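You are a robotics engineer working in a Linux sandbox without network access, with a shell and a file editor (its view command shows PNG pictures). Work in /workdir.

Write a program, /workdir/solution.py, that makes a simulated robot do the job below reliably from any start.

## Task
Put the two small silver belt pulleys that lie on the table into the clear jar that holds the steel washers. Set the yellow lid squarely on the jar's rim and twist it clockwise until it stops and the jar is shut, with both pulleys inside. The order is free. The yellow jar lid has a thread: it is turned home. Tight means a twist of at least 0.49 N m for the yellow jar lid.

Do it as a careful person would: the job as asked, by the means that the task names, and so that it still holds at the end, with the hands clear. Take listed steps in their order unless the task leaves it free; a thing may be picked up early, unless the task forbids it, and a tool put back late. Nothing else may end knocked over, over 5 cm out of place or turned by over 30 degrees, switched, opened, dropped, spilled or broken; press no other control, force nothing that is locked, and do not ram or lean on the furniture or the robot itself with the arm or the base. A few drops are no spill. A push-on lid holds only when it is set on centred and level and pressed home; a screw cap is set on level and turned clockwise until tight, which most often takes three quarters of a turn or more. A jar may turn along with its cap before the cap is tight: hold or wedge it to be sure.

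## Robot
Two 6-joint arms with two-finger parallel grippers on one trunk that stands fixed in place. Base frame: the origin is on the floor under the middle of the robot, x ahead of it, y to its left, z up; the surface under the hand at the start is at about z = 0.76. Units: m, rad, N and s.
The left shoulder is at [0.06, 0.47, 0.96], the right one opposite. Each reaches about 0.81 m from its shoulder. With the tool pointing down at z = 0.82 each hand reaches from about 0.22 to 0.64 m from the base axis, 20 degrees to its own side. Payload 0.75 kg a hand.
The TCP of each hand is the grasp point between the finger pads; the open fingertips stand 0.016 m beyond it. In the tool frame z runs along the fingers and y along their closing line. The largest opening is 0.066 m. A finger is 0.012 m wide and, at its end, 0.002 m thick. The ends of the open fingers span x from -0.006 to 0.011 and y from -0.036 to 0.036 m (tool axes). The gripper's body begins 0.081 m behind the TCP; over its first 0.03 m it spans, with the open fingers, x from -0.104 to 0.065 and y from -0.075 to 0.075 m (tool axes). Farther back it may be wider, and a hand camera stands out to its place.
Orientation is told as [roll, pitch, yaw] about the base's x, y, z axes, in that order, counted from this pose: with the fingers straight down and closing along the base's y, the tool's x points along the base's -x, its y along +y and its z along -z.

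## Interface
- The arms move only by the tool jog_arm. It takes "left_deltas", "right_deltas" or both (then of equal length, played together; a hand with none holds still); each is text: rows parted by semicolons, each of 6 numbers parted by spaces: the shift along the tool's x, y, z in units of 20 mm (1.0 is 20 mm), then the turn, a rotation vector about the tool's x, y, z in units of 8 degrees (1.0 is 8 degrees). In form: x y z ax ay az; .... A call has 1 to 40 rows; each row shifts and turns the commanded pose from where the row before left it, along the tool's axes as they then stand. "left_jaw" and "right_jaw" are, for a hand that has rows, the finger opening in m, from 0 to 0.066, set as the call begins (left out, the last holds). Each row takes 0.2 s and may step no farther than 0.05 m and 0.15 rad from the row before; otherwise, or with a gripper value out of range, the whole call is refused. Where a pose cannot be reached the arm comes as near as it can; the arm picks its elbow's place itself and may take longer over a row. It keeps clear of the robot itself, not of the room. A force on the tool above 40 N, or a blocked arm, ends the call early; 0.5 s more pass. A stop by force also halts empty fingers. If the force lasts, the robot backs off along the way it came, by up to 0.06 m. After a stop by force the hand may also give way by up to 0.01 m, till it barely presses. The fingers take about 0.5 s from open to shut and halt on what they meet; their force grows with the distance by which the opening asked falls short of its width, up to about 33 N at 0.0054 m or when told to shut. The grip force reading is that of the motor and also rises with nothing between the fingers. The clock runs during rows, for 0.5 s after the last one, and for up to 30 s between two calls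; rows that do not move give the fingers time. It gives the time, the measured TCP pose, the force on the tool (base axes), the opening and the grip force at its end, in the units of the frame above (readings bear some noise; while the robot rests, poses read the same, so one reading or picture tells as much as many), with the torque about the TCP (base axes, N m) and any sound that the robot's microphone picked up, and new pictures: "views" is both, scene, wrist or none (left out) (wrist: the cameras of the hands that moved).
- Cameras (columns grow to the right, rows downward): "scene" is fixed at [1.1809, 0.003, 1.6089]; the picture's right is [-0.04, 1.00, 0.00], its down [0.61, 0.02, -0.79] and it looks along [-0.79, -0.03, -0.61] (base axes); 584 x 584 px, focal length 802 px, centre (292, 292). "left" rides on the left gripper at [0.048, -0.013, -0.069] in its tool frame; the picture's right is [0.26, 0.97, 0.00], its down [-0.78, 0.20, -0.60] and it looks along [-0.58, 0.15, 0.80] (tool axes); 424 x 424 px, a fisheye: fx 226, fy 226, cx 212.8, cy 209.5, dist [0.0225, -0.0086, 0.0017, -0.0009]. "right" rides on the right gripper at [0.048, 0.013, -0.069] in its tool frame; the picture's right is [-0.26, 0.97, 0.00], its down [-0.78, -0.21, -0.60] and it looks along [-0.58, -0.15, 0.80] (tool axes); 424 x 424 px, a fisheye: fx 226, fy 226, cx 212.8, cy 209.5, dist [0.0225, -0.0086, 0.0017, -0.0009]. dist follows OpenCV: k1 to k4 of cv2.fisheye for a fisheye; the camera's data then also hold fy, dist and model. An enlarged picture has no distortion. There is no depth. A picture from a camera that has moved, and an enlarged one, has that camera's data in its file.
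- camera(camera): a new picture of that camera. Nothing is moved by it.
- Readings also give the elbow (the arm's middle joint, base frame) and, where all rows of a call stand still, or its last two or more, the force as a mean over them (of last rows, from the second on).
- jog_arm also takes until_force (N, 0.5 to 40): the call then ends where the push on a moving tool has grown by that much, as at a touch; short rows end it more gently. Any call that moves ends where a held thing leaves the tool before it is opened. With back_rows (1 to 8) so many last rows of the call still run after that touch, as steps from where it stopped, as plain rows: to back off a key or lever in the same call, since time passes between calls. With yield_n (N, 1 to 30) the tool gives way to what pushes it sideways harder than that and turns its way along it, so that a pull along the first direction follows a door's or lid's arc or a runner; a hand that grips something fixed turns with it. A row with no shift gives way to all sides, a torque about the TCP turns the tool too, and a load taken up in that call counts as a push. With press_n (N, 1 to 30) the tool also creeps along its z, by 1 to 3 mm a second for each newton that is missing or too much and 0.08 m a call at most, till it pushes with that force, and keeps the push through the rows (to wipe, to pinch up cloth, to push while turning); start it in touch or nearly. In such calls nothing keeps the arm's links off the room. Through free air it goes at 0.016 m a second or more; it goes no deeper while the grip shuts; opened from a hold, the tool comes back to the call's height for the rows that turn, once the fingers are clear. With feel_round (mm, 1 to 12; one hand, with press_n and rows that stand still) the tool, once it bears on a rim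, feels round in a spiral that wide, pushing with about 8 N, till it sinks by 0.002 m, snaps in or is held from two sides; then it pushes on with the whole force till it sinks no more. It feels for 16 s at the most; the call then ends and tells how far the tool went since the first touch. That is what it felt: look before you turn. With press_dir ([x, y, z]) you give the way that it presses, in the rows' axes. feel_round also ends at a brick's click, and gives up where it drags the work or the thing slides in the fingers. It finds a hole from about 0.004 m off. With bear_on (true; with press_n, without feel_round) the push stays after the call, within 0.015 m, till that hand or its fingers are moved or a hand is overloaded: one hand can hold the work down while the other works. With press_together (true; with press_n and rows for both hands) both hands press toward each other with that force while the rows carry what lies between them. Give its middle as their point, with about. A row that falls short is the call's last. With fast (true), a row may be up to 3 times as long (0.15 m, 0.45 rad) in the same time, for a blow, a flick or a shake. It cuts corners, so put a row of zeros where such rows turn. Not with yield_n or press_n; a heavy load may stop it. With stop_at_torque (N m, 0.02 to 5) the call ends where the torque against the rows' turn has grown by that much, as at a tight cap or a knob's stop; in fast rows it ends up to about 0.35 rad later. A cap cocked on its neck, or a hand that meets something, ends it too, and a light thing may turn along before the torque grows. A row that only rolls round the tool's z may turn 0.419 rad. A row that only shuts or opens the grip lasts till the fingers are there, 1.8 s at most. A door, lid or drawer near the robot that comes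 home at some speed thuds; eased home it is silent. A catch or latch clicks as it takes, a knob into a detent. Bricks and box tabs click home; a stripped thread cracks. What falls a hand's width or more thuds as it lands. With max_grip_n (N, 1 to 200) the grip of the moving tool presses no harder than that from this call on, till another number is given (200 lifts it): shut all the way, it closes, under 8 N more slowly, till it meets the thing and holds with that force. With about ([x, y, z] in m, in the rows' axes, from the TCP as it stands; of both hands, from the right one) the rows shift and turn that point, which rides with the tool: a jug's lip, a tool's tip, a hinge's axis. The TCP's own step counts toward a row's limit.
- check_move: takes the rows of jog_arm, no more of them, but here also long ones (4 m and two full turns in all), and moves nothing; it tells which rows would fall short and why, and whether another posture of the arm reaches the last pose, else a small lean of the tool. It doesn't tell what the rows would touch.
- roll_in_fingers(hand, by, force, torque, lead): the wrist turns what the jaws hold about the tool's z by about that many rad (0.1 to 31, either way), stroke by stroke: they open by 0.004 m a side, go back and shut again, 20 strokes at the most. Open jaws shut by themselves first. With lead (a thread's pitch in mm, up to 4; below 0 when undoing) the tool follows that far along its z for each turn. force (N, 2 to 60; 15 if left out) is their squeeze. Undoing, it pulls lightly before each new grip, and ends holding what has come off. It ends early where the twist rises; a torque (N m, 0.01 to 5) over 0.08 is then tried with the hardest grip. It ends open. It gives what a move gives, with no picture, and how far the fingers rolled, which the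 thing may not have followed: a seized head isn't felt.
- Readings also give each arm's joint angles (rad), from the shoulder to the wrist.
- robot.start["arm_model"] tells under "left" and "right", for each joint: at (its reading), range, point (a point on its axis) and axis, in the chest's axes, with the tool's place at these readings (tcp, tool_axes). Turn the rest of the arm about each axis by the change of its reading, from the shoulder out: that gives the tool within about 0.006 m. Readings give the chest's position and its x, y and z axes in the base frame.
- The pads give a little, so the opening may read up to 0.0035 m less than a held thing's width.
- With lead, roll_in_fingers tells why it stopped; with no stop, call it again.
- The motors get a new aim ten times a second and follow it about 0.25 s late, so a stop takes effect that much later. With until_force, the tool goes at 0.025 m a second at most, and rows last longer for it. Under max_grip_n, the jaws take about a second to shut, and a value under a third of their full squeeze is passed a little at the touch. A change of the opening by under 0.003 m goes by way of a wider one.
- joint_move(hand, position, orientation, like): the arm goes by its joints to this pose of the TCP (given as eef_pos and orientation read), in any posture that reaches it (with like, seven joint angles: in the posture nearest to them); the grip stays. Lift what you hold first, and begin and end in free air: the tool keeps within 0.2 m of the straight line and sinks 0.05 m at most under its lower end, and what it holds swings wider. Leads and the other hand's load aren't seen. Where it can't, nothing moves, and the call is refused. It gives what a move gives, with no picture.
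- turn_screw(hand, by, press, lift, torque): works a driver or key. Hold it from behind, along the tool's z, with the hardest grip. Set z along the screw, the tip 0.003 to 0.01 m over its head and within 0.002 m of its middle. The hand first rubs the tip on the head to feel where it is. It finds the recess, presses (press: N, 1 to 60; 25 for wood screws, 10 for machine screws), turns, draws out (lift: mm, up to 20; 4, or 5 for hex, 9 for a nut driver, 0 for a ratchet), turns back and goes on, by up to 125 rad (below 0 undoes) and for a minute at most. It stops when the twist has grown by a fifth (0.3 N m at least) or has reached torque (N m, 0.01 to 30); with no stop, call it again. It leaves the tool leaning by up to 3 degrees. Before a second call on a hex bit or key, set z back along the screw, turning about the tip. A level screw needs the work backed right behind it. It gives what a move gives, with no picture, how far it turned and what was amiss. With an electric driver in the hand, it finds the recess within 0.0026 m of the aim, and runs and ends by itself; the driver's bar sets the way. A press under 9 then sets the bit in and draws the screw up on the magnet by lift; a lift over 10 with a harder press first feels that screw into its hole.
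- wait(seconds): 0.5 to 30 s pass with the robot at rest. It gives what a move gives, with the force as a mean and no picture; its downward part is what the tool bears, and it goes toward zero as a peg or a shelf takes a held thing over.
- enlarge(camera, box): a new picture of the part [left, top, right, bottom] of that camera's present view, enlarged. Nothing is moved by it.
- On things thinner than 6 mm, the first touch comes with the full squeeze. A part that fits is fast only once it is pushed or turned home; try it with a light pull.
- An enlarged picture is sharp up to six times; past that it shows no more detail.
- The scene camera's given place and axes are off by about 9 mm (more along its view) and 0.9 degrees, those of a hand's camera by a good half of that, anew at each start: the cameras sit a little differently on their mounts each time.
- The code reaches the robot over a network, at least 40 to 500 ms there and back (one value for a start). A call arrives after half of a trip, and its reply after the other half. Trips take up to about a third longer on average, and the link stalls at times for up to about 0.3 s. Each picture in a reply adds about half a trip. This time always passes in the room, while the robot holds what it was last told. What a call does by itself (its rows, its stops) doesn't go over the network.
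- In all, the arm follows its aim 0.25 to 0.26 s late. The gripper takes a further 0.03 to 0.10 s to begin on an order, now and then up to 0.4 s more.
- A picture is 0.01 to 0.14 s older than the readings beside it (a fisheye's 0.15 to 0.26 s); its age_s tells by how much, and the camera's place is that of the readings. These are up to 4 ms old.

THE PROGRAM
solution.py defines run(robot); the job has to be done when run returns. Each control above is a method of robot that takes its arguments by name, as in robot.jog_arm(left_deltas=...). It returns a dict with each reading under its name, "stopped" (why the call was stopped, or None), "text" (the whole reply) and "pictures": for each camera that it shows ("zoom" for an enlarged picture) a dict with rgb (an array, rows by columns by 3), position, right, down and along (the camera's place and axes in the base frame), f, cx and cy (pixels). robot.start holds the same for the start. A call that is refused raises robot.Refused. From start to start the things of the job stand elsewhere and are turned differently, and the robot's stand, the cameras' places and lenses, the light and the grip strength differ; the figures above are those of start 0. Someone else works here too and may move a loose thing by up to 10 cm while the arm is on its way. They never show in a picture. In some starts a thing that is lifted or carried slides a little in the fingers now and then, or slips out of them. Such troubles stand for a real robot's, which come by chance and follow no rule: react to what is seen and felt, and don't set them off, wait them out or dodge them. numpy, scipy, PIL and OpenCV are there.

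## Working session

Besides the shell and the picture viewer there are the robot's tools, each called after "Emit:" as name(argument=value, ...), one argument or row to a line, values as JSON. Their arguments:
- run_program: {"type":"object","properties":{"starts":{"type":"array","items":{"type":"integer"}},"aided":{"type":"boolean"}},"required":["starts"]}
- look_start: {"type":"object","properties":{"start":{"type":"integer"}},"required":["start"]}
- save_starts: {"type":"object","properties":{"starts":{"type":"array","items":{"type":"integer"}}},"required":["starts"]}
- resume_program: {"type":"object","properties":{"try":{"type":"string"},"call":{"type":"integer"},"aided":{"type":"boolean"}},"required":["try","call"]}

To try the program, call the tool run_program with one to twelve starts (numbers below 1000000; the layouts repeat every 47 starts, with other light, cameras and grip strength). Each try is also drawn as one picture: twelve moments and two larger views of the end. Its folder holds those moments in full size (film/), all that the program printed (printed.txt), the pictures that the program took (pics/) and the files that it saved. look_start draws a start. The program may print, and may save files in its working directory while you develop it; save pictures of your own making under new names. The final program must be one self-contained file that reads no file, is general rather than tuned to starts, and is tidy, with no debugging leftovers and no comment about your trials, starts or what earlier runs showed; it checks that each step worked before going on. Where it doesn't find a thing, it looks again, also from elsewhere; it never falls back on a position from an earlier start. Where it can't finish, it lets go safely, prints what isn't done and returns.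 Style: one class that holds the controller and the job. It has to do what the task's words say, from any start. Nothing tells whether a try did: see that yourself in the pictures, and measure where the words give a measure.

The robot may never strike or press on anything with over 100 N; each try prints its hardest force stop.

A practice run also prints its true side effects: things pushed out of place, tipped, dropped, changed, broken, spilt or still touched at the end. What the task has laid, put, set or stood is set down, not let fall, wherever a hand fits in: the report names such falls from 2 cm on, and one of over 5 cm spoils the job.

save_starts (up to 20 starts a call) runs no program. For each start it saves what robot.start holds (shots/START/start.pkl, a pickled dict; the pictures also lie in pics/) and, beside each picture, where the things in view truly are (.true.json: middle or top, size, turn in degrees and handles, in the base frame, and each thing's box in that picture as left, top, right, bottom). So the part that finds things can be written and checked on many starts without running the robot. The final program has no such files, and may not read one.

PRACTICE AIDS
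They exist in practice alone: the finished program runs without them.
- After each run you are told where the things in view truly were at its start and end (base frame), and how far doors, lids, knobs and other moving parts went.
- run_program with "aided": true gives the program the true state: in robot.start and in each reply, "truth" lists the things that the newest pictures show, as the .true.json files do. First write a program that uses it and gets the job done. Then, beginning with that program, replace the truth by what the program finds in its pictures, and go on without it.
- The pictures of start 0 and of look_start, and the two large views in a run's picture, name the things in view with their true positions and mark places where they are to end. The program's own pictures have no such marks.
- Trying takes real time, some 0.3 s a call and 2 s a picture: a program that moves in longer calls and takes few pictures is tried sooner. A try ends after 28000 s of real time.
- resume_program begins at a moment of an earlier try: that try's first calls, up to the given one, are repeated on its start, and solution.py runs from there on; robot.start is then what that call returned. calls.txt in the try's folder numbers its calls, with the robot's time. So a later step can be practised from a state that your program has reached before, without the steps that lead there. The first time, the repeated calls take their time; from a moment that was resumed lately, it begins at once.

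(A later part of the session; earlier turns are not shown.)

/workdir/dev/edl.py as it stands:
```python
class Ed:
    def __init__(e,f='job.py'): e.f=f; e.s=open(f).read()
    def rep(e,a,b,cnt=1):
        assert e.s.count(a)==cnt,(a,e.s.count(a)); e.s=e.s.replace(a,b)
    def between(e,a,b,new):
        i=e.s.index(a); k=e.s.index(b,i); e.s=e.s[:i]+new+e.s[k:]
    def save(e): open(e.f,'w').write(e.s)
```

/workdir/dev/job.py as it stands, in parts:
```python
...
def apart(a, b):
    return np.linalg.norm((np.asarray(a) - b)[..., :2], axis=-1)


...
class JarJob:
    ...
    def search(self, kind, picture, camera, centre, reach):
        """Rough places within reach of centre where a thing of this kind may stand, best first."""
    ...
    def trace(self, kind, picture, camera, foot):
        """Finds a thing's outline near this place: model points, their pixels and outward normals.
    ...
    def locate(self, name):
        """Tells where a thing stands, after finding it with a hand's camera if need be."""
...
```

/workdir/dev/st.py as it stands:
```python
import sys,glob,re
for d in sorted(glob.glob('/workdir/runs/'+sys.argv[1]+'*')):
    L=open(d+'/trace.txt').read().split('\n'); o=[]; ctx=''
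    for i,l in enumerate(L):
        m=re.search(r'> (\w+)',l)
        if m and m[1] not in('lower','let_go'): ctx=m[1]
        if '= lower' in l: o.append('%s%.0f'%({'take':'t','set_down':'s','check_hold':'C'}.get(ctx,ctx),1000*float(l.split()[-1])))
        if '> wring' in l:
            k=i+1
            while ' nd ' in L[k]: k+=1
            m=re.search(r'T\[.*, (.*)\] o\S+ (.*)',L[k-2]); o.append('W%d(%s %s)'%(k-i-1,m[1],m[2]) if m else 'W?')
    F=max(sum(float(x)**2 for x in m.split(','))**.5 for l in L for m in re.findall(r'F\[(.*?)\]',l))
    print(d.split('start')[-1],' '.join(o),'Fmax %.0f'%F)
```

```bash
cd /workdir/dev; python3 st.py 026; cd ../runs; for s in 124 125 129; do echo == $s; grep -B5 -A1 "##.*left the tool" 026_start$s/trace.txt | cut -c1-150;  grep -A14 "!! offer" 026_start$s/trace.txt | grep "see" | head -2 | cut -c1-130; done; echo; grep -h -A1 "> offer" 025_start11[2-8]/trace.txt | grep mv | cut -c1-150
```

```text
124 t1 t-0 t-2 t-1 t1 C1 C13 t-0 t1 W11(0.87 -0.74) s19 Fmax 29
125 t-0 t0 t-0 t0 t-1 s19 t-1 C0 C12 t-2 t-0 t0 W18(0.84 -0.78) s18 Fmax 28
126 t-1 t-1 t-0 s19 t-0 t-1 t-1 C0 C11 t1 W14(0.89 -0.72) s16 t0 s19 Fmax 28
127 t-0 t0 t-0 t0 t-1 C-2 C16 t-1 W17(0.84 -0.63) s17 Fmax 31
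128 t-1 t-2 t-0 t0 t1 s29 t0 C-0 C15 t1 W12(0.87 -0.74) s17 t-0 s28 Fmax 30
129 t-1 t-1 t-2 t-1 t-0 C0 C15 t1 Fmax 28
130 t-1 t-0 t0 t-3 t-1 C-1 C13 t-3 W19(0.84 -0.68) s17 Fmax 27
131 t0 t-4 t-1 t0 t-0 s29 t-1 C-0 C12 t-0 W12(0.83 -0.69) s17 Fmax 31
132 t0 t1 t-2 t0 t1 s19 t0 C-1 C12 t-0 W13(0.86 -0.76) s17 t0 s18 Fmax 27
133 t-1 t-1 t1 t-0 t-3 s25 t-2 C-0 C13 t-0 W16(0.89 -0.75) s17 t0 s20 Fmax 29
134 t1 t0 t1 t-1 t-0 s19 t-1 C-0 C12 t0 W14(0.84 -0.76) s17 t-0 s18 Fmax 29
135 t-0 t-2 t-0 t-1 t-0 C-0 C12 t0 W19(0.87 -0.82) s17 Fmax 28
== 124
194 215.4    nd r [-1.5  1.4 91.8] lag 6.4 [ 0.3681 -0.0967  0.852 ] z[-0.8  0.9] F[-4.3, -5.8, 9.3] T[0.02, -0.38, 0.14] o0.0512 -0.02
195 216.7    nd r [-1.   3.2 91.9] lag 6.7 [ 0.3686 -0.095   0.8522] z[-0.5  1.2] F[-4.2, -6.1, 7.9] T[0.54, -0.53, 0.06] o0.0512 0.04
196 217.8    nd r  lag -0.4 [ 0.3669 -0.0973  0.852 ] z[-1.1  0.6] F[2.1, 2.8, 6.2] T[0.25, -0.23, 0.06] o0.0512 0.03
196 217.8 > tighten
196 217.8 > offer right
   ## 197 ['stopped in row 5 (right hand): the held thing left the tool; the commanded pose is now the measured one']
197 220.3    mv r err [ 1.1 -0.2 -1.5] [ 0.3681 -0.0975  0.9035] z[-1.2  0.3] F[0.7, 2.4, 1.1] T[-0.17, 0.04, 0.02] o0.0000
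205 232.8    see r jar zoom  True [ 0.3699 -0.0965  0.76  ] rel [ 1.8  1.1 -0.1]
== 125
220 247.0    nd l [ 1.6  1.8 90.3] lag 3.3 [0.4266 0.1402 0.851 ] z[1.  0.6] F[-5.7, 2.0, 10.3] T[-0.07, -0.17, 0.0] o0.0516 -0.02
221 248.2    nd l [ 2.5  2.1 89.8] lag 3.0 [0.4275 0.1405 0.8505] z[1.  0.4] F[-4.9, 4.4, 10.5] T[-0.09, -0.13, 0.09] o0.0516 -0.04
222 249.1    nd l  lag -3.5 [0.4264 0.1412 0.851 ] z[0.5 0.7] F[-7.6, 4.9, 2.3] T[-0.4, -0.42, -0.01] o0.0519 -0.02
222 249.1 > tighten
222 249.1 > offer left
   ## 223 ['stopped in row 5 (left hand): the held thing left the tool; the commanded pose is now the measured one']
223 251.3    mv l err [-0.8  1.  -1.7] [0.4256 0.1421 0.9033] z[0.7 0.6] F[1.9, -1.2, 1.9] T[0.22, 0.2, 0.03] o0.0000
--
246 276.7    nd l [-0.1  0.6  1.1] lag -1.8 [0.4257 0.1419 0.8559] z[0.2 0.7] F[5.3, -3.4, 5.6] T[0.2, 0.34, 0.0] o0.0659 -0.02
247 277.5    nd l [-0.8 -0.6 -0.5] lag -2.3 [0.425  0.1407 0.8544] z[-0.   0.4] F[3.6, -3.9, 5.7] T[0.34, 0.25, -0.03] o0.0659 -0.02
      = lower -0.0004644077089464016
       [0.425  0.1408 0.8541] z[-0.   0.4] F[3.5, -3.5, 7.8] T[0.27, 0.33, -0.02] o0.0509
248 279.3 > offer left
   ## 249 ['stopped in row 5 (left hand): the held thing left the tool; the commanded pose is now the measured one']
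249 281.7    mv l err [-0.1 -1.   1.2] [0.4249 0.1397 0.9062] z[-0.   0.4] F[0.5, -1.0, 0.1] T[0.16, 0.14, 0.0] o0.0000
231 263.3    see l jar zoom  True [0.4253 0.1405 0.76  ] rel [-0.3 -1.6 -0.1]
257 293.5    see l jar zoom  True [0.4318 0.1399 0.76  ] rel [ 7.1  0.2 -0.1]
== 129
166 159.3    nd r [ 0.6  1.  91.9] lag 3.6 [ 0.459  -0.7548  0.8527] z[-0.2 -0.3] F[5.3, -1.3, 12.5] T[0.21, 0.01, 0.06] o0.0513 0.0
167 160.5    nd r [ 0.   0.5 91.5] lag 3.4 [ 0.4583 -0.7554  0.8523] z[-0.4 -0.7] F[2.6, -0.7, 13.6] T[0.19, -0.22, 0.14] o0.0513 0.02
168 161.4    nd r  lag -3.1 [ 0.4576 -0.7556  0.8528] z[-0.5 -0.6] F[-0.2, 1.8, 4.7] T[-0.32, -0.7, 0.01] o0.0513 0.02
168 161.4 > tighten
168 161.4 > offer right
   ## 169 ['stopped in row 5 (right hand): the held thing left the tool; the commanded pose is now the measured one']
169 163.9    mv r err [ 2.3 -0.3 -1.9] [ 0.46   -0.7559  0.9031] z[-0.3 -0.3] F[1.4, 0.0, 1.2] T[-0.04, 0.13, 0.0] o0.0000
177 175.6    see r jar zoom  False [ 0.5353 -0.7811  0.76  ] rel [0. 0. 0.]
177 175.6    see r jar zoom MOVED False [ 0.5353 -0.7811  0.76  ] rel [0. 0. 0.]

212 213.2    mv l err [-0.8  0.3 -6.8] [0.3956 0.0591 0.8982] z[0.9 1.2] F[-1.1, 2.4, -10.2] T[-0.17, -0.25, -0.07] o0.0512
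194 271.1    mv l err [-0.7  0.3 -2.9] [0.5379 0.4595 0.9021] z[-0.7 -0.3] F[-2.6, -0.3, -10.3] T[-0.08, -0.32, -0.01] o0.0509
208 210.2    mv r err [ 0.7 -1.1 -7.6] [ 0.3875 -0.0574  0.8974] z[-0.9  0.5] F[-1.8, -2.4, -11.2] T[0.33, -0.12, -0.06] o0.0515
169 185.8    mv l err [-2.   4.5 -7. ] [0.5129 0.648  0.898 ] z[-0.1 -1.8] F[0.1, -1.6, -11.4] T[0.06, -0.38, 0.01] o0.0512
184 253.5    mv r err [-0.7 -1.6 -3.9] [ 0.4216 -0.5353  0.9011] z[0.2 0.5] F[-0.6, 0.8, -11.0] T[-0.01, -0.43, -0.05] o0.0511
229 245.3    mv l err [-0.3  1.6 -6.5] [0.3637 0.0272 0.8985] z[0.9 0.9] F[-0.9, -0.5, -11.0] T[-0.26, -0.23, 0.0] o0.0516
177 204.4    mv l err [ 2.8 -0.6  0.6] [0.3039 0.1922 0.9056] z[ 0.3 -0.2] F[-0.9, 0.3, -11.5] T[-0.23, -0.29, 0.0] o0.0510
```

View /workdir/runs/026_start129/film.png

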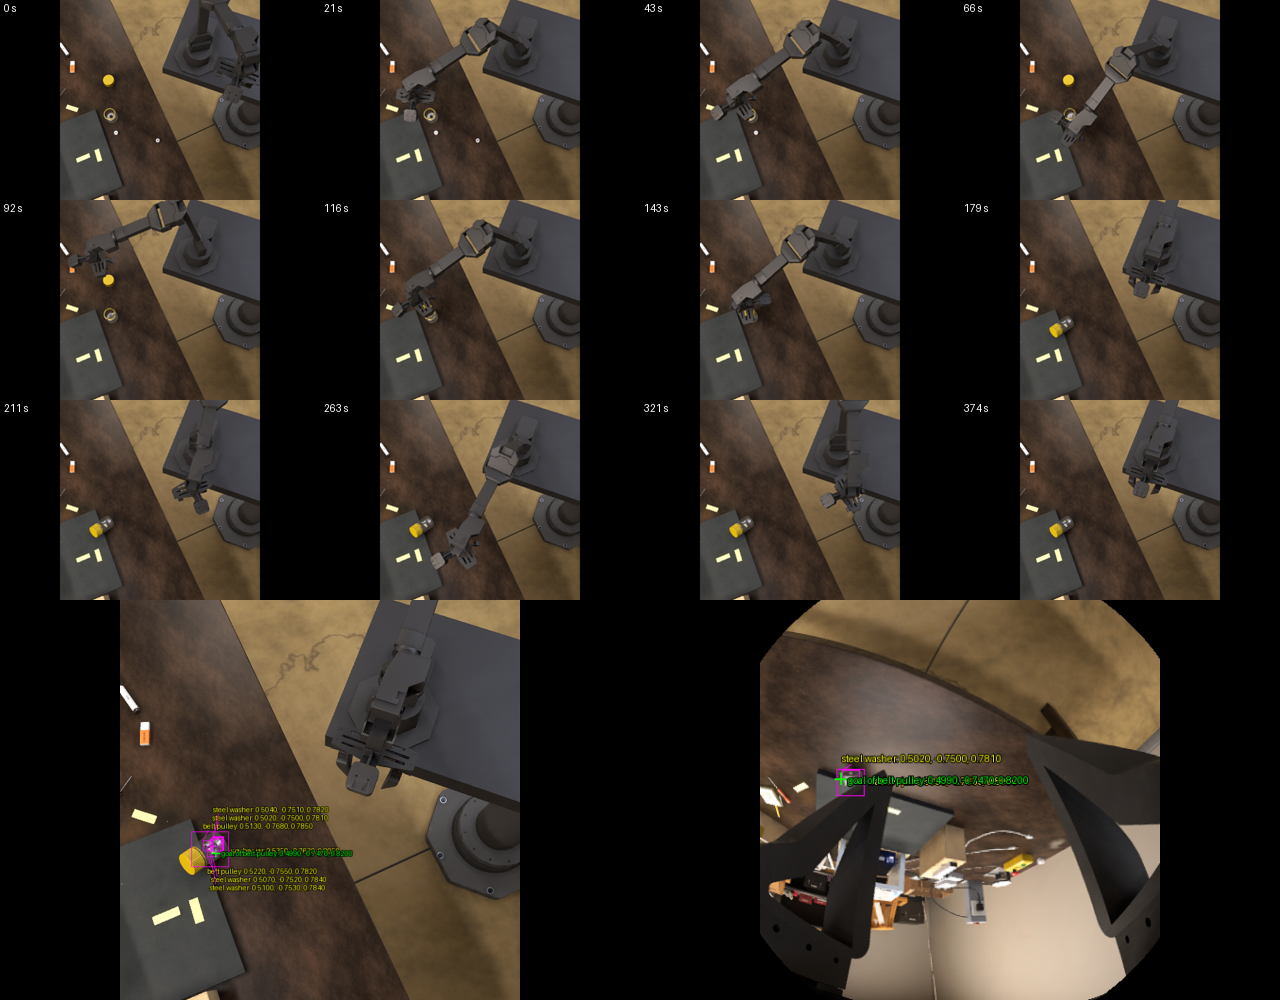

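```bash
cd /workdir/runs; for s in 026_start128 026_start131 026_start133; do echo == $s; sed -n '/> set_down.*0.018$/,/> let_go/p' $s/trace.txt | cut -c1-150; done; grep -A1 "> let_go" 026_start128/trace.txt | cut -c1-100 | head -3
```

```text
== 026_start128
117 131.1 > set_down right [ 0.4226 -0.0863  0.7602] 0.018
118 132.3    mv r err [-1.1 -0.9 -5.8] [ 0.4569 -0.0136  0.8654] z[12.7 13.5] F[1.6, 2.1, -9.9] T[0.17, -0.24, -0.03] o0.0457
119 134.0    mv r err [-0.  -0.4 -5.3] [ 0.4205 -0.0871  0.8659] z[12.7 13.6] F[13.1, 15.1, -5.5] T[-0.3, 0.21, 0.04] o0.0457
120 135.1    mv r err [0.3 0.5 1.1] [ 0.4208 -0.0862  0.8653] z[13.2 13.9] F[9.5, 9.1, -3.2] T[-0.1, 0.25, -0.02] o0.0457
120 135.1 > lower right [ 0.4205 -0.0867  0.8332]
121 136.0    nd r [-0.2 -0.1 30.1] lag -19.4 [ 0.4203 -0.0869  0.8634] z[13.3 14. ] F[10.0, 9.4, -2.0] T[-0.22, 0.3, -0.04] o0.0457 0.02
122 136.8    nd r [-0.4 -0.4 28.6] lag -17.1 [ 0.4201 -0.0871  0.8618] z[13.4 14.2] F[8.4, 8.2, -1.6] T[-0.22, 0.28, 0.03] o0.0457 0.0
123 137.7    nd r [ 0.3  0.5 28.9] lag -12.9 [ 0.4208 -0.0862  0.8621] z[13.7 14.5] F[4.9, 3.8, 0.5] T[-0.23, 0.27, -0.01] o0.0457 0.02
124 138.6    nd r  lag -22.6 [ 0.4193 -0.0879  0.8611] z[13.3 14. ] F[-0.6, 0.2, -7.1] T[0.3, -0.19, 0.0] o0.0457 0.04
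      = lower 0.02886351090207495
124 138.6 > let_go right 0.066
261 288.6 > set_down right [ 0.4591 -0.0118  0.7602] 0.018
262 289.9    mv r err [-0.3 -0.6 -5.7] [ 0.4193 -0.0891  0.8685] z[12.  14.7] F[1.2, 1.9, -10.8] T[0.15, -0.31, -0.03] o0.0523
263 291.7    mv r err [-1.1 -0.6 -6.6] [ 0.457  -0.0141  0.8677] z[12.1 14.2] F[-15.8, -18.8, -0.6] T[0.29, -0.15, 0.0] o0.0523
264 292.7    mv r err [-1.2 -0.4 -2.6] [ 0.4569 -0.0139  0.8647] z[12.2 14.6] F[15.0, 17.7, -3.2] T[-0.32, 0.17, 0.07] o0.0523
264 292.7 > lower right [ 0.4582 -0.0135  0.8362]
265 293.6    nd r [-0.8  0.2 28.6] lag -28.3 [ 0.4574 -0.0133  0.8649] z[12.3 14.8] F[4.6, 6.1, -2.5] T[-0.36, 0.2, 0.01] o0.0523 0.02
266 294.5    nd r [ 1.1  0.4 28.4] lag -24.6 [ 0.4592 -0.0131  0.8647] z[12.7 15.2] F[10.7, 11.3, -0.5] T[-0.2, 0.36, -0.04] o0.0523 -0.01
267 295.5    nd r  lag -33.0 [ 0.4577 -0.015   0.864 ] z[12.3 14.5] F[-1.7, -1.1, -7.7] T[0.3, -0.1, -0.05] o0.0523 0.01
      = lower 0.028447694407115698
267 295.5 > let_go right 0.066
== 026_start131
132 135.5 > set_down left [0.3927 0.0614 0.7601] 0.018
133 136.7    mv l err [-0.6  0.3 -3.5] [0.3861 0.0325 0.866 ] z[ 2.  -3.3] F[5.6, -8.2, -7.0] T[0.29, 0.1, 0.02] o0.0459
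134 137.9    mv l err [-0.5  1.  -4.9] [0.3921 0.0634 0.8645] z[ 2.  -3.4] F[14.0, -19.5, -4.2] T[0.34, 0.16, 0.0] o0.0459
135 138.9    mv l err [-0.3  0.9 -2.1] [0.3924 0.0633 0.8603] z[ 2.4 -3.8] F[15.2, -15.7, -3.7] T[0.22, 0.32, 0.03] o0.0459
135 138.9 > lower left [0.3926 0.0624 0.8314]
136 139.7    nd l [-0.3 -0.3 28.9] lag -20.6 [0.3924 0.0621 0.8604] z[ 2.6 -4.1] F[9.6, -10.1, -2.1] T[0.25, 0.29, 0.01] o0.0459 0.02
137 140.5    nd l [ 0.7 -1.5 28.6] lag -17.0 [0.3933 0.0609 0.86  ] z[ 3.  -4.6] F[9.4, -12.4, -0.5] T[0.24, 0.29, 0.0] o0.0459 0.01
138 141.3    nd l  lag -25.1 [0.3916 0.0628 0.8596] z[ 2.5 -4. ] F[3.0, -3.3, -6.2] T[-0.32, -0.19, 0.02] o0.0459 0.02
      = lower 0.028567800132327403
138 141.3 > let_go left 0.066
== 026_start133
122 160.7 > set_down right [ 0.384  -0.0542  0.7601] 0.018
123 162.2    mv r err [ 0.  -2.  -4.3] [ 0.3991 -0.0278  0.8626] z[2.4 3.2] F[-3.0, -2.3, -10.1] T[0.16, -0.28, 0.03] o0.0459
124 163.6    mv r err [ 1.7 -0.5 -5.1] [ 0.3845 -0.0562  0.8618] z[2.4 3. ] F[14.6, 21.5, -3.4] T[-0.24, 0.21, -0.07] o0.0459
125 164.9    mv r err [ 1.2 -0.3 -0.6] [ 0.3839 -0.056   0.8594] z[2.6 3.3] F[14.6, 16.4, -3.1] T[-0.22, 0.29, -0.01] o0.0459
125 164.9 > lower right [ 0.3827 -0.0557  0.829 ]
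126 165.9    nd r [-0.2  0.2 27.7] lag -21.5 [ 0.3825 -0.0555  0.8567] z[2.7 3.3] F[13.2, 15.8, -2.5] T[-0.22, 0.29, 0.01] o0.0459 0.03
127 166.9    nd r [-0.3  0.2 26.3] lag -19.0 [ 0.3824 -0.0555  0.8552] z[2.8 3.6] F[10.6, 14.0, 0.1] T[-0.19, 0.27, -0.02] o0.0459 0.0
128 167.9    nd r [-0.3  0.1 25. ] lag -16.3 [ 0.3824 -0.0556  0.8539] z[2.9 3.8] F[10.0, 10.2, -0.4] T[-0.21, 0.27, -0.04] o0.0459 -0.05
129 169.0    nd r  lag -23.2 [ 0.3813 -0.0567  0.8536] z[2.6 3.3] F[0.0, -0.5, -7.2] T[0.31, -0.14, -0.05] o0.0459 0.0
      = lower 0.024989634394230742
129 169.0 > let_go right 0.066
270 349.3 > set_down right [ 0.3995 -0.0242  0.7601] 0.018
271 350.8    mv r err [-2.  -2.1 -5.8] [ 0.3789 -0.0579  0.8677] z[2.5 3.5] F[-1.4, -2.0, -11.0] T[0.28, -0.1, -0.01] o0.0516
272 352.3    mv r err [ 1.1 -3.7 -8.3] [ 0.4003 -0.0282  0.8653] z[2.6 2.9] F[-17.0, -23.0, -2.7] T[0.16, -0.26, 0.09] o0.0516
273 353.5    mv r err [ 0.8 -1.4 -1.7] [ 0.3999 -0.0259  0.8649] z[2.5 3.6] F[16.3, 19.9, -2.2] T[-0.34, 0.11, 0.04] o0.0516
273 353.5 > lower right [ 0.3992 -0.0246  0.8355]
274 354.6    nd r [ 0.3 -0.1 27.7] lag -24.5 [ 0.3995 -0.0246  0.8632] z[2.7 4. ] F[14.0, 19.0, -0.6] T[-0.34, 0.1, 0.0] o0.0516 -0.01
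275 355.6    nd r [-0.2  0.  24.8] lag -23.4 [ 0.399  -0.0245  0.8604] z[2.8 4.1] F[14.1, 18.0, -1.1] T[-0.34, 0.14, 0.07] o0.0516 0.0
276 356.7    nd r [-0.5  0.1 22.6] lag -21.6 [ 0.3987 -0.0245  0.8582] z[2.8 4.2] F[13.3, 15.9, -0.1] T[-0.33, 0.14, 0.04] o0.0516 -0.02
277 357.8    nd r [-0.5  0.1 20.8] lag -19.5 [ 0.3986 -0.0245  0.8563] z[3.  4.4] F[11.8, 15.0, -0.2] T[-0.32, 0.11, 0.08] o0.0516 0.01
278 358.8    nd r [ 0.4  1.  20.4] lag -15.9 [ 0.3996 -0.0235  0.856 ] z[3.2 4.7] F[9.7, 12.1, 1.5] T[-0.35, 0.13, 0.03] o0.0516 0.0
279 359.8    nd r  lag -23.6 [ 0.3976 -0.0253  0.8557] z[2.8 4.1] F[-6.3, -8.6, -6.0] T[0.19, -0.25, 0.06] o0.0516 0.01
      = lower 0.020415690289065647
279 359.8 > let_go right 0.066
124 138.6 > let_go right 0.066
       [ 0.4194 -0.0873  0.8618] z[13.5 14.1] F[5.6, 3.9, -3.4] T[-0.19, 0.24, 0.02] o0.0655
--
```

```bash
cd /workdir/dev; cat > t_low.py <<'E'
import sys,glob,re,numpy as np
np.set_printoptions(precision=1,suppress=True)
free=[];con=[]
for d in sorted(glob.glob('/workdir/runs/02[3-9]*')):
    ctx='';seq=[]
    for l in open(d+'/trace.txt'):
        m=re.search(r'> (\w+)',l)
        if m:
            if m[1] not in('lower','let_go'): ctx=m[1]
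            seq=[]
        m=re.search(r' nd . (\[.*?\])? ?lag (\S+) .*F\[.*?, .*?, (.*?)\]',l)
        if m: seq.append((float(m[2]),float(m[3]),m[1] is None))
        if '= lower' in l and len(seq)>1:
            v=1000*float(l.split()[-1])
            if seq[-1][2]: con.append((ctx,v,*seq[-2][:2],d[-3:]))
            else: free.append(seq[-2][:2])
print('free',np.percentile(free,[0,2,10,50,90,98,100],axis=0).T)
for c,lo,hi in (('set_down',14,22),('check_hold',9,14)):
    print(c,np.percentile([x[2:4] for x in con if x[0]==c and lo<x[1]<hi],[0,2,10,50,90,98,100],axis=0).T)
    print([('%.0f'%x[1],)+x[2:] for x in con if x[0]==c and not lo<x[1]<hi])
print([x for x in con if x[0] not in('set_down','check_hold')])
E
python3 t_low.py
```

```text
free [[-8.2 -6.8 -5.1 -2.7 -0.8  1.9  4.2]
 [ 1.6  3.7  4.6  5.6  6.5  7.2 10.3]]
set_down [[-15.9 -10.5  -2.4   1.4   4.2   5.3   9.6]
 [  0.8   3.1   8.3  13.2  17.1  22.3  26.3]]
[('36', 7.1, 14.8, 't12'), ('25', -16.7, -0.5, 't13'), ('34', 10.9, 12.8, 't27'), ('23', 3.3, 12.1, 'rt6'), ('28', 4.2, 14.2, 'rt6'), ('28', -17.4, -1.1, 'rt8'), ('34', 5.4, 11.6, 'rt8'), ('36', 13.1, 20.0, '111'), ('27', -11.3, 1.9, '114'), ('29', -12.9, 0.5, '128'), ('28', -24.6, -0.5, '128'), ('29', -17.0, -0.5, '131'), ('25', -16.3, -0.4, '133')]
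check_hold [[-10.8  -8.7  -6.7   1.4   6.    8.4  10. ]
 [  2.2   2.3   3.5  10.4  17.4  22.   22.9]]
[('14', -0.7, 11.7, 't13'), ('18', -4.4, 6.0, 't27'), ('16', -1.0, 5.7, 'rt3'), ('4', 2.5, 10.8, 'rt8'), ('19', -2.0, 5.7, '102'), ('14', -3.7, 6.4, '104'), ('16', -3.3, 4.1, '109'), ('17', -5.9, 5.1, '112'), ('5', -14.1, 3.7, '117'), ('16', 4.7, 13.5, '127'), ('15', -4.4, 5.0, '128'), ('15', -2.6, 5.0, '129')]
[('take', 19.615148071677524, -4.6, 5.5, '108')]
```

```bash
cd /workdir/dev; python3 - <<'E'
import glob,re
rows={}
for d in sorted(glob.glob('/workdir/runs/02[2-9]*')):
    L=open(d+'/trace.txt').read().split('\n')
    for i,l in enumerate(L):
        if '> set_down' in l and l.endswith('0.018'):
            k=i
            while k<len(L) and '= lower' not in L[k]: k+=1
            m=re.search(r'F\[.*?, .*?, (.*?)\].* o(\S+)',L[i+1])
            if m and k<len(L): rows.setdefault('capped' if float(m[2])>0.049 else 'neck',[]).append('%s:%.0f/%s'%(d.split('start')[-1],1000*float(L[k].split()[-1]),m[1]))
    s=[re.search(r'rel (.*)',L[i+1])[1] for i,l in enumerate(L) if '> check_hold' in l and 'see' in L[i+1] and max(abs(float(x)) for x in re.search(r'rel \[(.*)\]',L[i+1])[1].split())>2]
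    if s: rows.setdefault('holds',[]).append((d.split('start')[-1],s))
for k,v in rows.items(): print(k,len(v),*v)
E
```

```text
neck 28 12:25/-10.8 14:18/-10.9 2:21/-9.7 27:20/-10.7 31:36/-11.5 32:19/-10.9 46:19/-10.5 8:28/-9.8 12:19/-9.8 13:25/-11.3 27:20/-10.6 46:21/-10.1 8:28/-10.1 102:21/-10.6 106:20/-10.5 107:20/-10.9 108:20/-10.5 108:19/-10.6 111:20/-10.7 112:21/-10.3 114:27/-10.3 121:20/-10.5 126:19/-10.9 128:29/-9.9 131:29/-7.0 132:19/-10.0 133:25/-10.1 134:19/-10.9
capped 20 14:19/-9.9 2:25/-10.7 31:23/-10.3 32:26/-11.0 12:36/-11.4 27:34/-11.0 46:19/-11.3 8:34/-11.5 102:19/-11.9 106:19/-10.7 108:19/-10.6 111:36/-8.2 112:19/-11.1 114:19/-10.8 121:19/-7.3 126:19/-11.5 128:28/-10.8 132:18/-8.6 133:20/-11.0 134:18/-10.5
holds 7 ('14', ['[ 0.1 -0.   2.4]']) ('27', ['[ -0.2  -0.3 -11.1]']) ('12', ['[-0.1  0.  -4.1]']) ('19', ['[-0.1  0.5  3.5]']) ('8', ['[ 0.6 -1.9  4.1]']) ('124', ['[-0.7 -0.4 -5.9]']) ('133', ['[0.2 0.1 2.2]'])
```

```bash
cd /workdir/dev; python3 - <<'E'
from edl import Ed
e=Ed()
e.rep('''            if lags[-1] - min(lags[-3:]) > 0.0048:
''','''            if lags[-1] - min(lags[-3:]) > 0.0048 and self.reading[hand + "_wrist_force"][2] > TOUCH:
''')
e.rep('''TIGHT = 0.78 ''','''TOUCH = 8.0                  # N as read: more than the joints' friction shows on the way down
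TIGHT = 0.78 ''')
e.rep("if apart(self.locate(\"jar\"), self.home) > 0.03:","if apart(self.locate(\"jar\"), self.home) > 0.03:")
e.save()
E
cat job.py wrap.py > ../solution.py; cp job.py job_027.py
```

```text
(no output)
```

Emit:
run_program(
  starts=[136,137,138,139,140,141,142,143,144,145,146,176],
)

```text
start 136: the program ran to its end; ended at 407 s after 298 calls; force stops 0; side effects: none; picture: runs/027_start136/film.png
truly, at the start (base frame, m): belt pulley middle [0.455, 0.045, 0.768], turned 166.0 degrees; washer jar middle [0.364, 0.071, 0.808], turned -147.0 degrees; belt pulley middle [0.443, 0.22, 0.768], turned 142.0 degrees; yellow jar lid middle [0.46, -0.12, 0.775], turned -90.0 degrees; steel washer middle [0.363, 0.07, 0.774], turned -87.0 degrees; steel washer middle [0.364, 0.071, 0.771], turned -107.0 degrees; steel washer middle [0.363, 0.07, 0.768], turned -127.0 degrees; steel washer middle [0.364, 0.071, 0.765], turned -147.0 degrees; yellow sticky flag middle [0.635, 0.198, 0.777], turned 85.0 degrees; eraser middle [0.6, -0.27, 0.766], turned -110.0 degrees; yellow sticky flag middle [0.699, 0.181, 0.779], turned 178.0 degrees; yellow sticky flag middle [0.674, -0.068, 0.76], turned 138.0 degrees
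truly, at the end (base frame, m): belt pulley middle [0.366, 0.078, 0.784], turned -69.0 degrees; washer jar middle [0.367, 0.079, 0.808], turned -147.0 degrees; belt pulley middle [0.38, 0.079, 0.794], turned 123.0 degrees; marker pen middle [0.61, -0.4, 0.769], turned -78.0 degrees; sponge middle [0.62, -0.57, 0.776]; yellow jar lid middle [0.367, 0.079, 0.845], turned 9.0 degrees
truly, parts that move: cardboard box lid turns from 0 (shut) to 150 (open) degrees: -0 at the start, -0 to -0 on the way, -0 at the end
Done: both pulleys are in the jar and its lid is tight.

start 137: the program ran to its end; ended at 425 s after 333 calls; force stops 0; side effects: jar tipped; washer tipped; washer tipped; washer tipped; washer tipped; jar was pushed out of place; picture: runs/027_start137/film.png
truly, at the start (base frame, m): belt pulley middle [0.519, 0.106, 0.768], turned 127.0 degrees; washer jar middle [0.365, -0.03, 0.808], turned 177.0 degrees; belt pulley middle [0.422, -0.024, 0.768], turned 129.0 degrees; steel washer middle [0.364, -0.03, 0.774], turned -123.0 degrees; steel washer middle [0.365, -0.03, 0.771], turned -143.0 degrees; steel washer middle [0.365, -0.03, 0.765], turned 177.0 degrees; yellow jar lid middle [0.51, -0.17, 0.775], turned -90.0 degrees
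truly, at the end (base frame, m): belt pulley middle [0.227, -0.016, 0.077], turned 147.0 degrees; washer jar middle [0.199, -0.025, 0.094], turned -12.0 degrees; belt pulley middle [0.232, -0.03, 0.068], turned -4.0 degrees
truly, parts that move: cardboard box lid turns from 0 (shut) to 150 (open) degrees: -0 at the start, -0 to -0 on the way, -0 at the end; home button slides from 0 (shut) to 2 (open) mm: -0 at the start, -0 to -0 on the way, -0 at the end; clear button slides from 0 (shut) to 2 (open) mm: -0 at the start, -0 to -0 on the way, -0 at the end; self test button slides from 0 (shut) to 2 (open) mm: -0 at the start, -0 to -0 on the way, -0 at the end; jog button slides from 0 (shut) to 3 (open) mm: -0 at the start, -0 to -0 on the way, -0 at the end; control box power switch turns from -9 (shut) to 9 (open) degrees: 9 at the start, 9 to 9 on the way, 9 at the end
Trouble: the first pulley has moved
Trouble: lost sight of the jar
Trouble: the jar is nowhere to be seen
Trouble: the jar is nowhere to be seen
Trouble: the jar is nowhere to be seen
Trouble: the jar is nowhere to be seen
Not done: the lid isn't screwed down; the lid isn't tight; the jar isn't seen standing in its place

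start 138: the program ran to its end; ended at 287 s after 245 calls; force stops 0; side effects: none; picture: runs/027_start138/film.png
truly, at the start (base frame, m): belt pulley middle [0.496, 0.168, 0.768], turned -168.0 degrees; washer jar middle [0.371, 0.058, 0.808], turned 81.0 degrees; belt pulley middle [0.506, 0.069, 0.768], turned 89.0 degrees; yellow jar lid middle [0.46, -0.12, 0.775], turned -90.0 degrees; steel washer middle [0.371, 0.059, 0.774], turned 141.0 degrees; steel washer middle [0.371, 0.058, 0.771], turned 121.0 degrees; steel washer middle [0.371, 0.059, 0.768], turned 101.0 degrees; steel washer middle [0.371, 0.058, 0.765], turned 81.0 degrees; eraser middle [0.6, -0.27, 0.766], turned -110.0 degrees; yellow sticky flag middle [0.635, 0.198, 0.777], turned 85.0 degrees; yellow sticky flag middle [0.674, -0.068, 0.76], turned 138.0 degrees
truly, at the end (base frame, m): belt pulley middle [0.371, 0.06, 0.784], turned 171.0 degrees; washer jar middle [0.371, 0.06, 0.808], turned 78.0 degrees; belt pulley middle [0.37, 0.066, 0.8], turned 40.0 degrees; marker pen middle [0.61, -0.4, 0.769], turned -78.0 degrees; sponge middle [0.62, -0.57, 0.776]
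truly, parts that move: cardboard box lid turns from 0 (shut) to 150 (open) degrees: -0 at the start, -0 to -0 on the way, -0 at the end; control box power switch turns from -9 (shut) to 9 (open) degrees: 9 at the start, 9 to 9 on the way, 9 at the end
Trouble: lost sight of the second pulley
Done: both pulleys are in the jar and its lid is tight.

start 139: the program ran to its end; ended at 242 s after 219 calls; force stops 0; side effects: none; picture: runs/027_start139/film.png
truly, at the start (base frame, m): belt pulley middle [0.568, 0.692, 0.768], turned 88.0 degrees; washer jar middle [0.487, 0.52, 0.808], turned 59.0 degrees; belt pulley middle [0.387, 0.549, 0.768], turned 165.0 degrees; steel washer middle [0.488, 0.521, 0.774], turned 119.0 degrees; steel washer middle [0.487, 0.52, 0.771], turned 99.0 degrees
truly, at the end (base frame, m): washer jar middle [0.487, 0.518, 0.808], turned 60.0 degrees; yellow jar lid middle [0.487, 0.518, 0.845], turned 50.0 degrees; steel washer middle [0.487, 0.518, 0.774], turned 120.0 degrees
truly, parts that move: cardboard box lid turns from 0 (shut) to 150 (open) degrees: -0 at the start, -0 to -0 on the way, -0 at the end; control box power switch turns from -9 (shut) to 9 (open) degrees: 9 at the start, 9 to 9 on the way, 9 at the end
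Done: both pulleys are in the jar and its lid is tight.

start 140: the program ran to its end; ended at 361 s after 325 calls; force stops 0; side effects: none; picture: runs/027_start140/film.png
truly, at the start (base frame, m): belt pulley middle [0.426, 0.159, 0.768], turned -79.0 degrees; washer jar middle [0.483, -0.008, 0.808], turned -42.0 degrees; belt pulley middle [0.408, 0.205, 0.768], turned -72.0 degrees; steel washer middle [0.484, -0.009, 0.774], turned 18.0 degrees; steel washer middle [0.483, -0.008, 0.771], turned -2.0 degrees; steel washer middle [0.484, -0.009, 0.768], turned -22.0 degrees; steel washer middle [0.483, -0.008, 0.765], turned -42.0 degrees; yellow jar lid middle [0.56, -0.12, 0.775], turned -90.0 degrees
truly, at the end (base frame, m): belt pulley middle [0.481, 0.005, 0.784], turned 59.0 degrees; washer jar middle [0.489, -0.007, 0.808], turned -41.0 degrees; belt pulley middle [0.492, -0.013, 0.784], turned -2.0 degrees
Done: both pulleys are in the jar and its lid is tight.

start 141: the program ran to its end; ended at 312 s after 235 calls; force stops 0; side effects: none; picture: runs/027_start141/film.png
truly, at the start (base frame, m): belt pulley middle [0.388, 0.098, 0.768], turned -167.0 degrees; washer jar middle [0.483, -0.128, 0.808], turned -8.0 degrees; belt pulley middle [0.315, -0.07, 0.768], turned 61.0 degrees; yellow jar lid middle [0.41, -0.17, 0.775], turned -90.0 degrees; steel washer middle [0.484, -0.128, 0.774], turned 52.0 degrees; steel washer middle [0.483, -0.128, 0.771], turned 32.0 degrees; steel washer middle [0.484, -0.128, 0.768], turned 12.0 degrees; steel washer middle [0.483, -0.128, 0.765], turned -8.0 degrees; eraser middle [0.55, -0.32, 0.766], turned -110.0 degrees; yellow sticky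 flag middle [0.624, -0.118, 0.76], turned 138.0 degrees; yellow sticky flag middle [0.585, 0.148, 0.777], turned 85.0 degrees; marker pen middle [0.56, -0.45, 0.769], turned -78.0 degrees; small screwdriver middle [0.663, -0.194, 0.767], turned -53.0 degrees; sticky note pad middle [0.71, -0.239, 0.769], turned -70.0 degrees; yellow sticky flag middle [0.649, 0.131, 0.779], turned 178.0 degrees
truly, at the end (base frame, m): belt pulley middle [0.483, -0.127, 0.783], turned 155.0 degrees; washer jar middle [0.48, -0.129, 0.808], turned -2.0 degrees; belt pulley middle [0.465, -0.133, 0.784], turned 109.0 degrees; marker pen middle [0.56, -0.45, 0.769], turned -78.0 degrees; eraser middle [0.55, -0.32, 0.766], turned -110.0 degrees; sponge middle [0.57, -0.62, 0.776]; yellow jar lid middle [0.48, -0.129, 0.845], turned 13.0 degrees; white block middle [0.685, 0.356, 0.883]
truly, parts that move: cardboard box lid turns from 0 (shut) to 150 (open) degrees: -0 at the start, -0 to -0 on the way, -0 at the end
Done: both pulleys are in the jar and its lid is tight.

start 142: the program ran to its end; ended at 248 s after 230 calls; force stops 0; side effects: none; picture: runs/027_start142/film.png
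truly, at the start (base frame, m): belt pulley middle [0.433, 0.206, 0.768], turned -73.0 degrees; washer jar middle [0.402, -0.077, 0.808], turned 82.0 degrees; belt pulley middle [0.255, 0.121, 0.768], turned -64.0 degrees; yellow jar lid middle [0.41, -0.17, 0.775], turned -90.0 degrees; steel washer middle [0.402, -0.076, 0.774], turned 142.0 degrees; steel washer middle [0.402, -0.077, 0.771], turned 122.0 degrees; steel washer middle [0.402, -0.077, 0.765], turned 82.0 degrees; eraser middle [0.55, -0.32, 0.766], turned -110.0 degrees; yellow sticky flag middle [0.585, 0.148, 0.777], turned 85.0 degrees
truly, at the end (base frame, m): belt pulley middle [0.402, -0.077, 0.783], turned -129.0 degrees; washer jar middle [0.404, -0.079, 0.808], turned 81.0 degrees; belt pulley middle [0.414, -0.092, 0.784], turned -142.0 degrees; marker pen middle [0.56, -0.45, 0.769], turned -78.0 degrees; eraser middle [0.55, -0.32, 0.766], turned -110.0 degrees; sponge middle [0.57, -0.62, 0.776]; white block middle [0.685, 0.356, 0.883]; yellow jar lid middle [0.404, -0.079, 0.845], turned 9.0 degrees
truly, parts that move: cardboard box lid turns from 0 (shut) to 150 (open) degrees: -0 at the start, -0 to -0 on the way, -0 at the end; control box power switch turns from -9 (shut) to 9 (open) degrees: 9 at the start, 9 to 9 on the way, 9 at the end
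Done: both pulleys are in the jar and its lid is tight.

start 143: the program ran to its end; ended at 300 s after 303 calls; force stops 0; side effects: none; picture: runs/027_start143/film.png
truly, at the start (base frame, m): belt pulley middle [0.341, 0.1, 0.768], turned -154.0 degrees; washer jar middle [0.466, 0.022, 0.808], turned 50.0 degrees; belt pulley middle [0.399, 0.12, 0.768], turned 87.0 degrees; yellow jar lid middle [0.41, -0.07, 0.775], turned -90.0 degrees; steel washer middle [0.467, 0.023, 0.774], turned 110.0 degrees; steel washer middle [0.467, 0.023, 0.768], turned 70.0 degrees; eraser middle [0.55, -0.22, 0.766], turned -110.0 degrees; yellow sticky flag middle [0.585, 0.248, 0.777], turned 85.0 degrees; yellow sticky flag middle [0.624, -0.018, 0.76], turned 138.0 degrees; yellow sticky flag middle [0.649, 0.231, 0.779], turned 178.0 degrees; marker pen middle [0.56, -0.35, 0.769], turned -78.0 degrees; small screwdriver middle [0.663, -0.094, 0.767], turned -53.0 degrees
truly, at the end (base frame, m): belt pulley middle [0.45, 0.025, 0.784], turned -159.0 degrees; washer jar middle [0.466, 0.024, 0.808], turned 51.0 degrees; belt pulley middle [0.471, 0.022, 0.783], turned 28.0 degrees; sponge middle [0.57, -0.52, 0.776]; flux remover bottle trigger middle [0.59, -0.709, 0.94], turned to -0.0 degrees (shut 0.0, open 20.0); flux remover bottle middle [0.58, -0.68, 0.872], turned 110.0 degrees; marker pen middle [0.56, -0.35, 0.769], turned -78.0 degrees; yellow sticky flag middle [0.585, 0.248, 0.777], turned 85.0 degrees
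truly, parts that move: cardboard box lid turns from 0 (shut) to 150 (open) degrees: -0 at the start, -0 to -0 on the way, -0 at the end; control box power switch turns from -9 (shut) to 9 (open) degrees: 9 at the start, 9 to 9 on the way, 9 at the end; flux remover bottle trigger turns from 0 (shut) to 20 (open) degrees: -0 at the start, -0 to -0 on the way, -0 at the end
Trouble: the left hand has no proper grip on the pulley
Done: both pulleys are in the jar and its lid is tight.

start 144: the program ran to its end; ended at 289 s after 211 calls; force stops 0; side effects: none; picture: runs/027_start144/film.png
truly, at the start (base frame, m): belt pulley middle [0.431, 0.699, 0.768], turned -162.0 degrees; washer jar middle [0.502, 0.44, 0.808], turned 19.0 degrees; belt pulley middle [0.537, 0.624, 0.768], turned -55.0 degrees; steel washer middle [0.503, 0.44, 0.774], turned 79.0 degrees; steel washer middle [0.502, 0.44, 0.771], turned 59.0 degrees; steel washer middle [0.503, 0.44, 0.768], turned 39.0 degrees; steel washer middle [0.502, 0.44, 0.765], turned 19.0 degrees; yellow jar lid middle [0.622, 0.523, 0.775], turned -45.0 degrees
truly, at the end (base frame, m): belt pulley middle [0.5, 0.44, 0.8], turned 160.0 degrees; washer jar middle [0.504, 0.44, 0.808], turned 18.0 degrees; belt pulley middle [0.504, 0.44, 0.784], turned -76.0 degrees; yellow jar lid middle [0.504, 0.44, 0.845], turned 54.0 degrees; steel washer middle [0.505, 0.44, 0.774], turned 78.0 degrees; steel washer middle [0.504, 0.439, 0.771], turned 58.0 degrees; steel washer middle [0.504, 0.439, 0.765], turned 18.0 degrees
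truly, parts that move: cardboard box lid turns from 0 (shut) to 150 (open) degrees: -0 at the start, -0 to -0 on the way, -0 at the end
Done: both pulleys are in the jar and its lid is tight.

start 145: the program ran to its end; ended at 232 s after 226 calls; force stops 0; side effects: none; picture: runs/027_start145/film.png
truly, at the start (base frame, m): belt pulley middle [0.532, 0.733, 0.768], turned -147.0 degrees; washer jar middle [0.511, 0.496, 0.808], turned -173.0 degrees; belt pulley middle [0.505, 0.584, 0.768], turned 76.0 degrees; steel washer middle [0.51, 0.496, 0.774], turned -113.0 degrees; steel washer middle [0.511, 0.496, 0.771], turned -133.0 degrees; steel washer middle [0.511, 0.496, 0.765], turned -173.0 degrees
truly, at the end (base frame, m): belt pulley middle [0.507, 0.488, 0.784], turned -165.0 degrees; washer jar middle [0.512, 0.488, 0.808], turned -167.0 degrees; belt pulley middle [0.524, 0.488, 0.784], turned 98.0 degrees; yellow jar lid middle [0.512, 0.488, 0.845], turned 56.0 degrees; steel washer middle [0.511, 0.488, 0.774], turned -106.0 degrees; steel washer middle [0.512, 0.489, 0.771], turned -126.0 degrees; steel washer middle [0.512, 0.488, 0.765], turned -166.0 degrees
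truly, parts that move: cardboard box lid turns from 0 (shut) to 150 (open) degrees: -0 at the start, -0 to -0 on the way, -0 at the end; control box power switch turns from -9 (shut) to 9 (open) degrees: 9 at the start, 9 to 9 on the way, 9 at the end
Done: both pulleys are in the jar and its lid is tight.

start 146: the program ran to its end; ended at 319 s after 293 calls; force stops 0; side effects: none; picture: runs/027_start146/film.png
truly, at the start (base frame, m): belt pulley middle [0.426, 0.195, 0.768], turned 19.0 degrees; washer jar middle [0.497, -0.035, 0.808], turned 143.0 degrees; belt pulley middle [0.346, -0.006, 0.768], turned -124.0 degrees; steel washer middle [0.496, -0.034, 0.774], turned -156.0 degrees; yellow jar lid middle [0.51, -0.17, 0.775], turned -90.0 degrees; steel washer middle [0.497, -0.035, 0.771], turned -177.0 degrees; steel washer middle [0.496, -0.034, 0.768], turned 163.0 degrees
truly, at the end (base frame, m): belt pulley middle [0.488, -0.041, 0.784], turned 25.0 degrees; washer jar middle [0.497, -0.036, 0.808], turned 144.0 degrees; belt pulley middle [0.508, -0.028, 0.784], turned -55.0 degrees; marker pen middle [0.66, -0.45, 0.769], turned -78.0 degrees
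truly, parts that move: cardboard box lid turns from 0 (shut) to 150 (open) degrees: -0 at the start, -0 to -0 on the way, -0 at the end
Done: both pulleys are in the jar and its lid is tight.

start 176: the program ran to its end; ended at 223 s after 210 calls; force stops 0; side effects: none; picture: runs/027_start176/film.png
truly, at the start (base frame, m): belt pulley middle [0.536, -0.7, 0.768], turned 85.0 degrees; washer jar middle [0.473, -0.75, 0.808], turned -44.0 degrees; belt pulley middle [0.501, -0.506, 0.768], turned 163.0 degrees
truly, at the end (base frame, m): belt pulley middle [0.472, -0.754, 0.783], turned 176.0 degrees; washer jar middle [0.474, -0.751, 0.808], turned -43.0 degrees; belt pulley middle [0.483, -0.741, 0.791], turned 139.0 degrees; yellow jar lid middle [0.474, -0.751, 0.845], turned -35.0 degrees; steel washer middle [0.474, -0.752, 0.774], turned 17.0 degrees; steel washer middle [0.473, -0.752, 0.771], turned -3.0 degrees; steel washer middle [0.474, -0.752, 0.768], turned -23.0 degrees; steel washer middle [0.473, -0.751, 0.765], turned -43.0 degrees
truly, parts that move: cardboard box lid turns from 0 (shut) to 150 (open) degrees: -0 at the start, -0 to -0 on the way, -0 at the end; control box power switch turns from -9 (shut) to 9 (open) degrees: 9 at the start, 9 to 9 on the way, 9 at the end
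Done: both pulleys are in the jar and its lid is tight.
```

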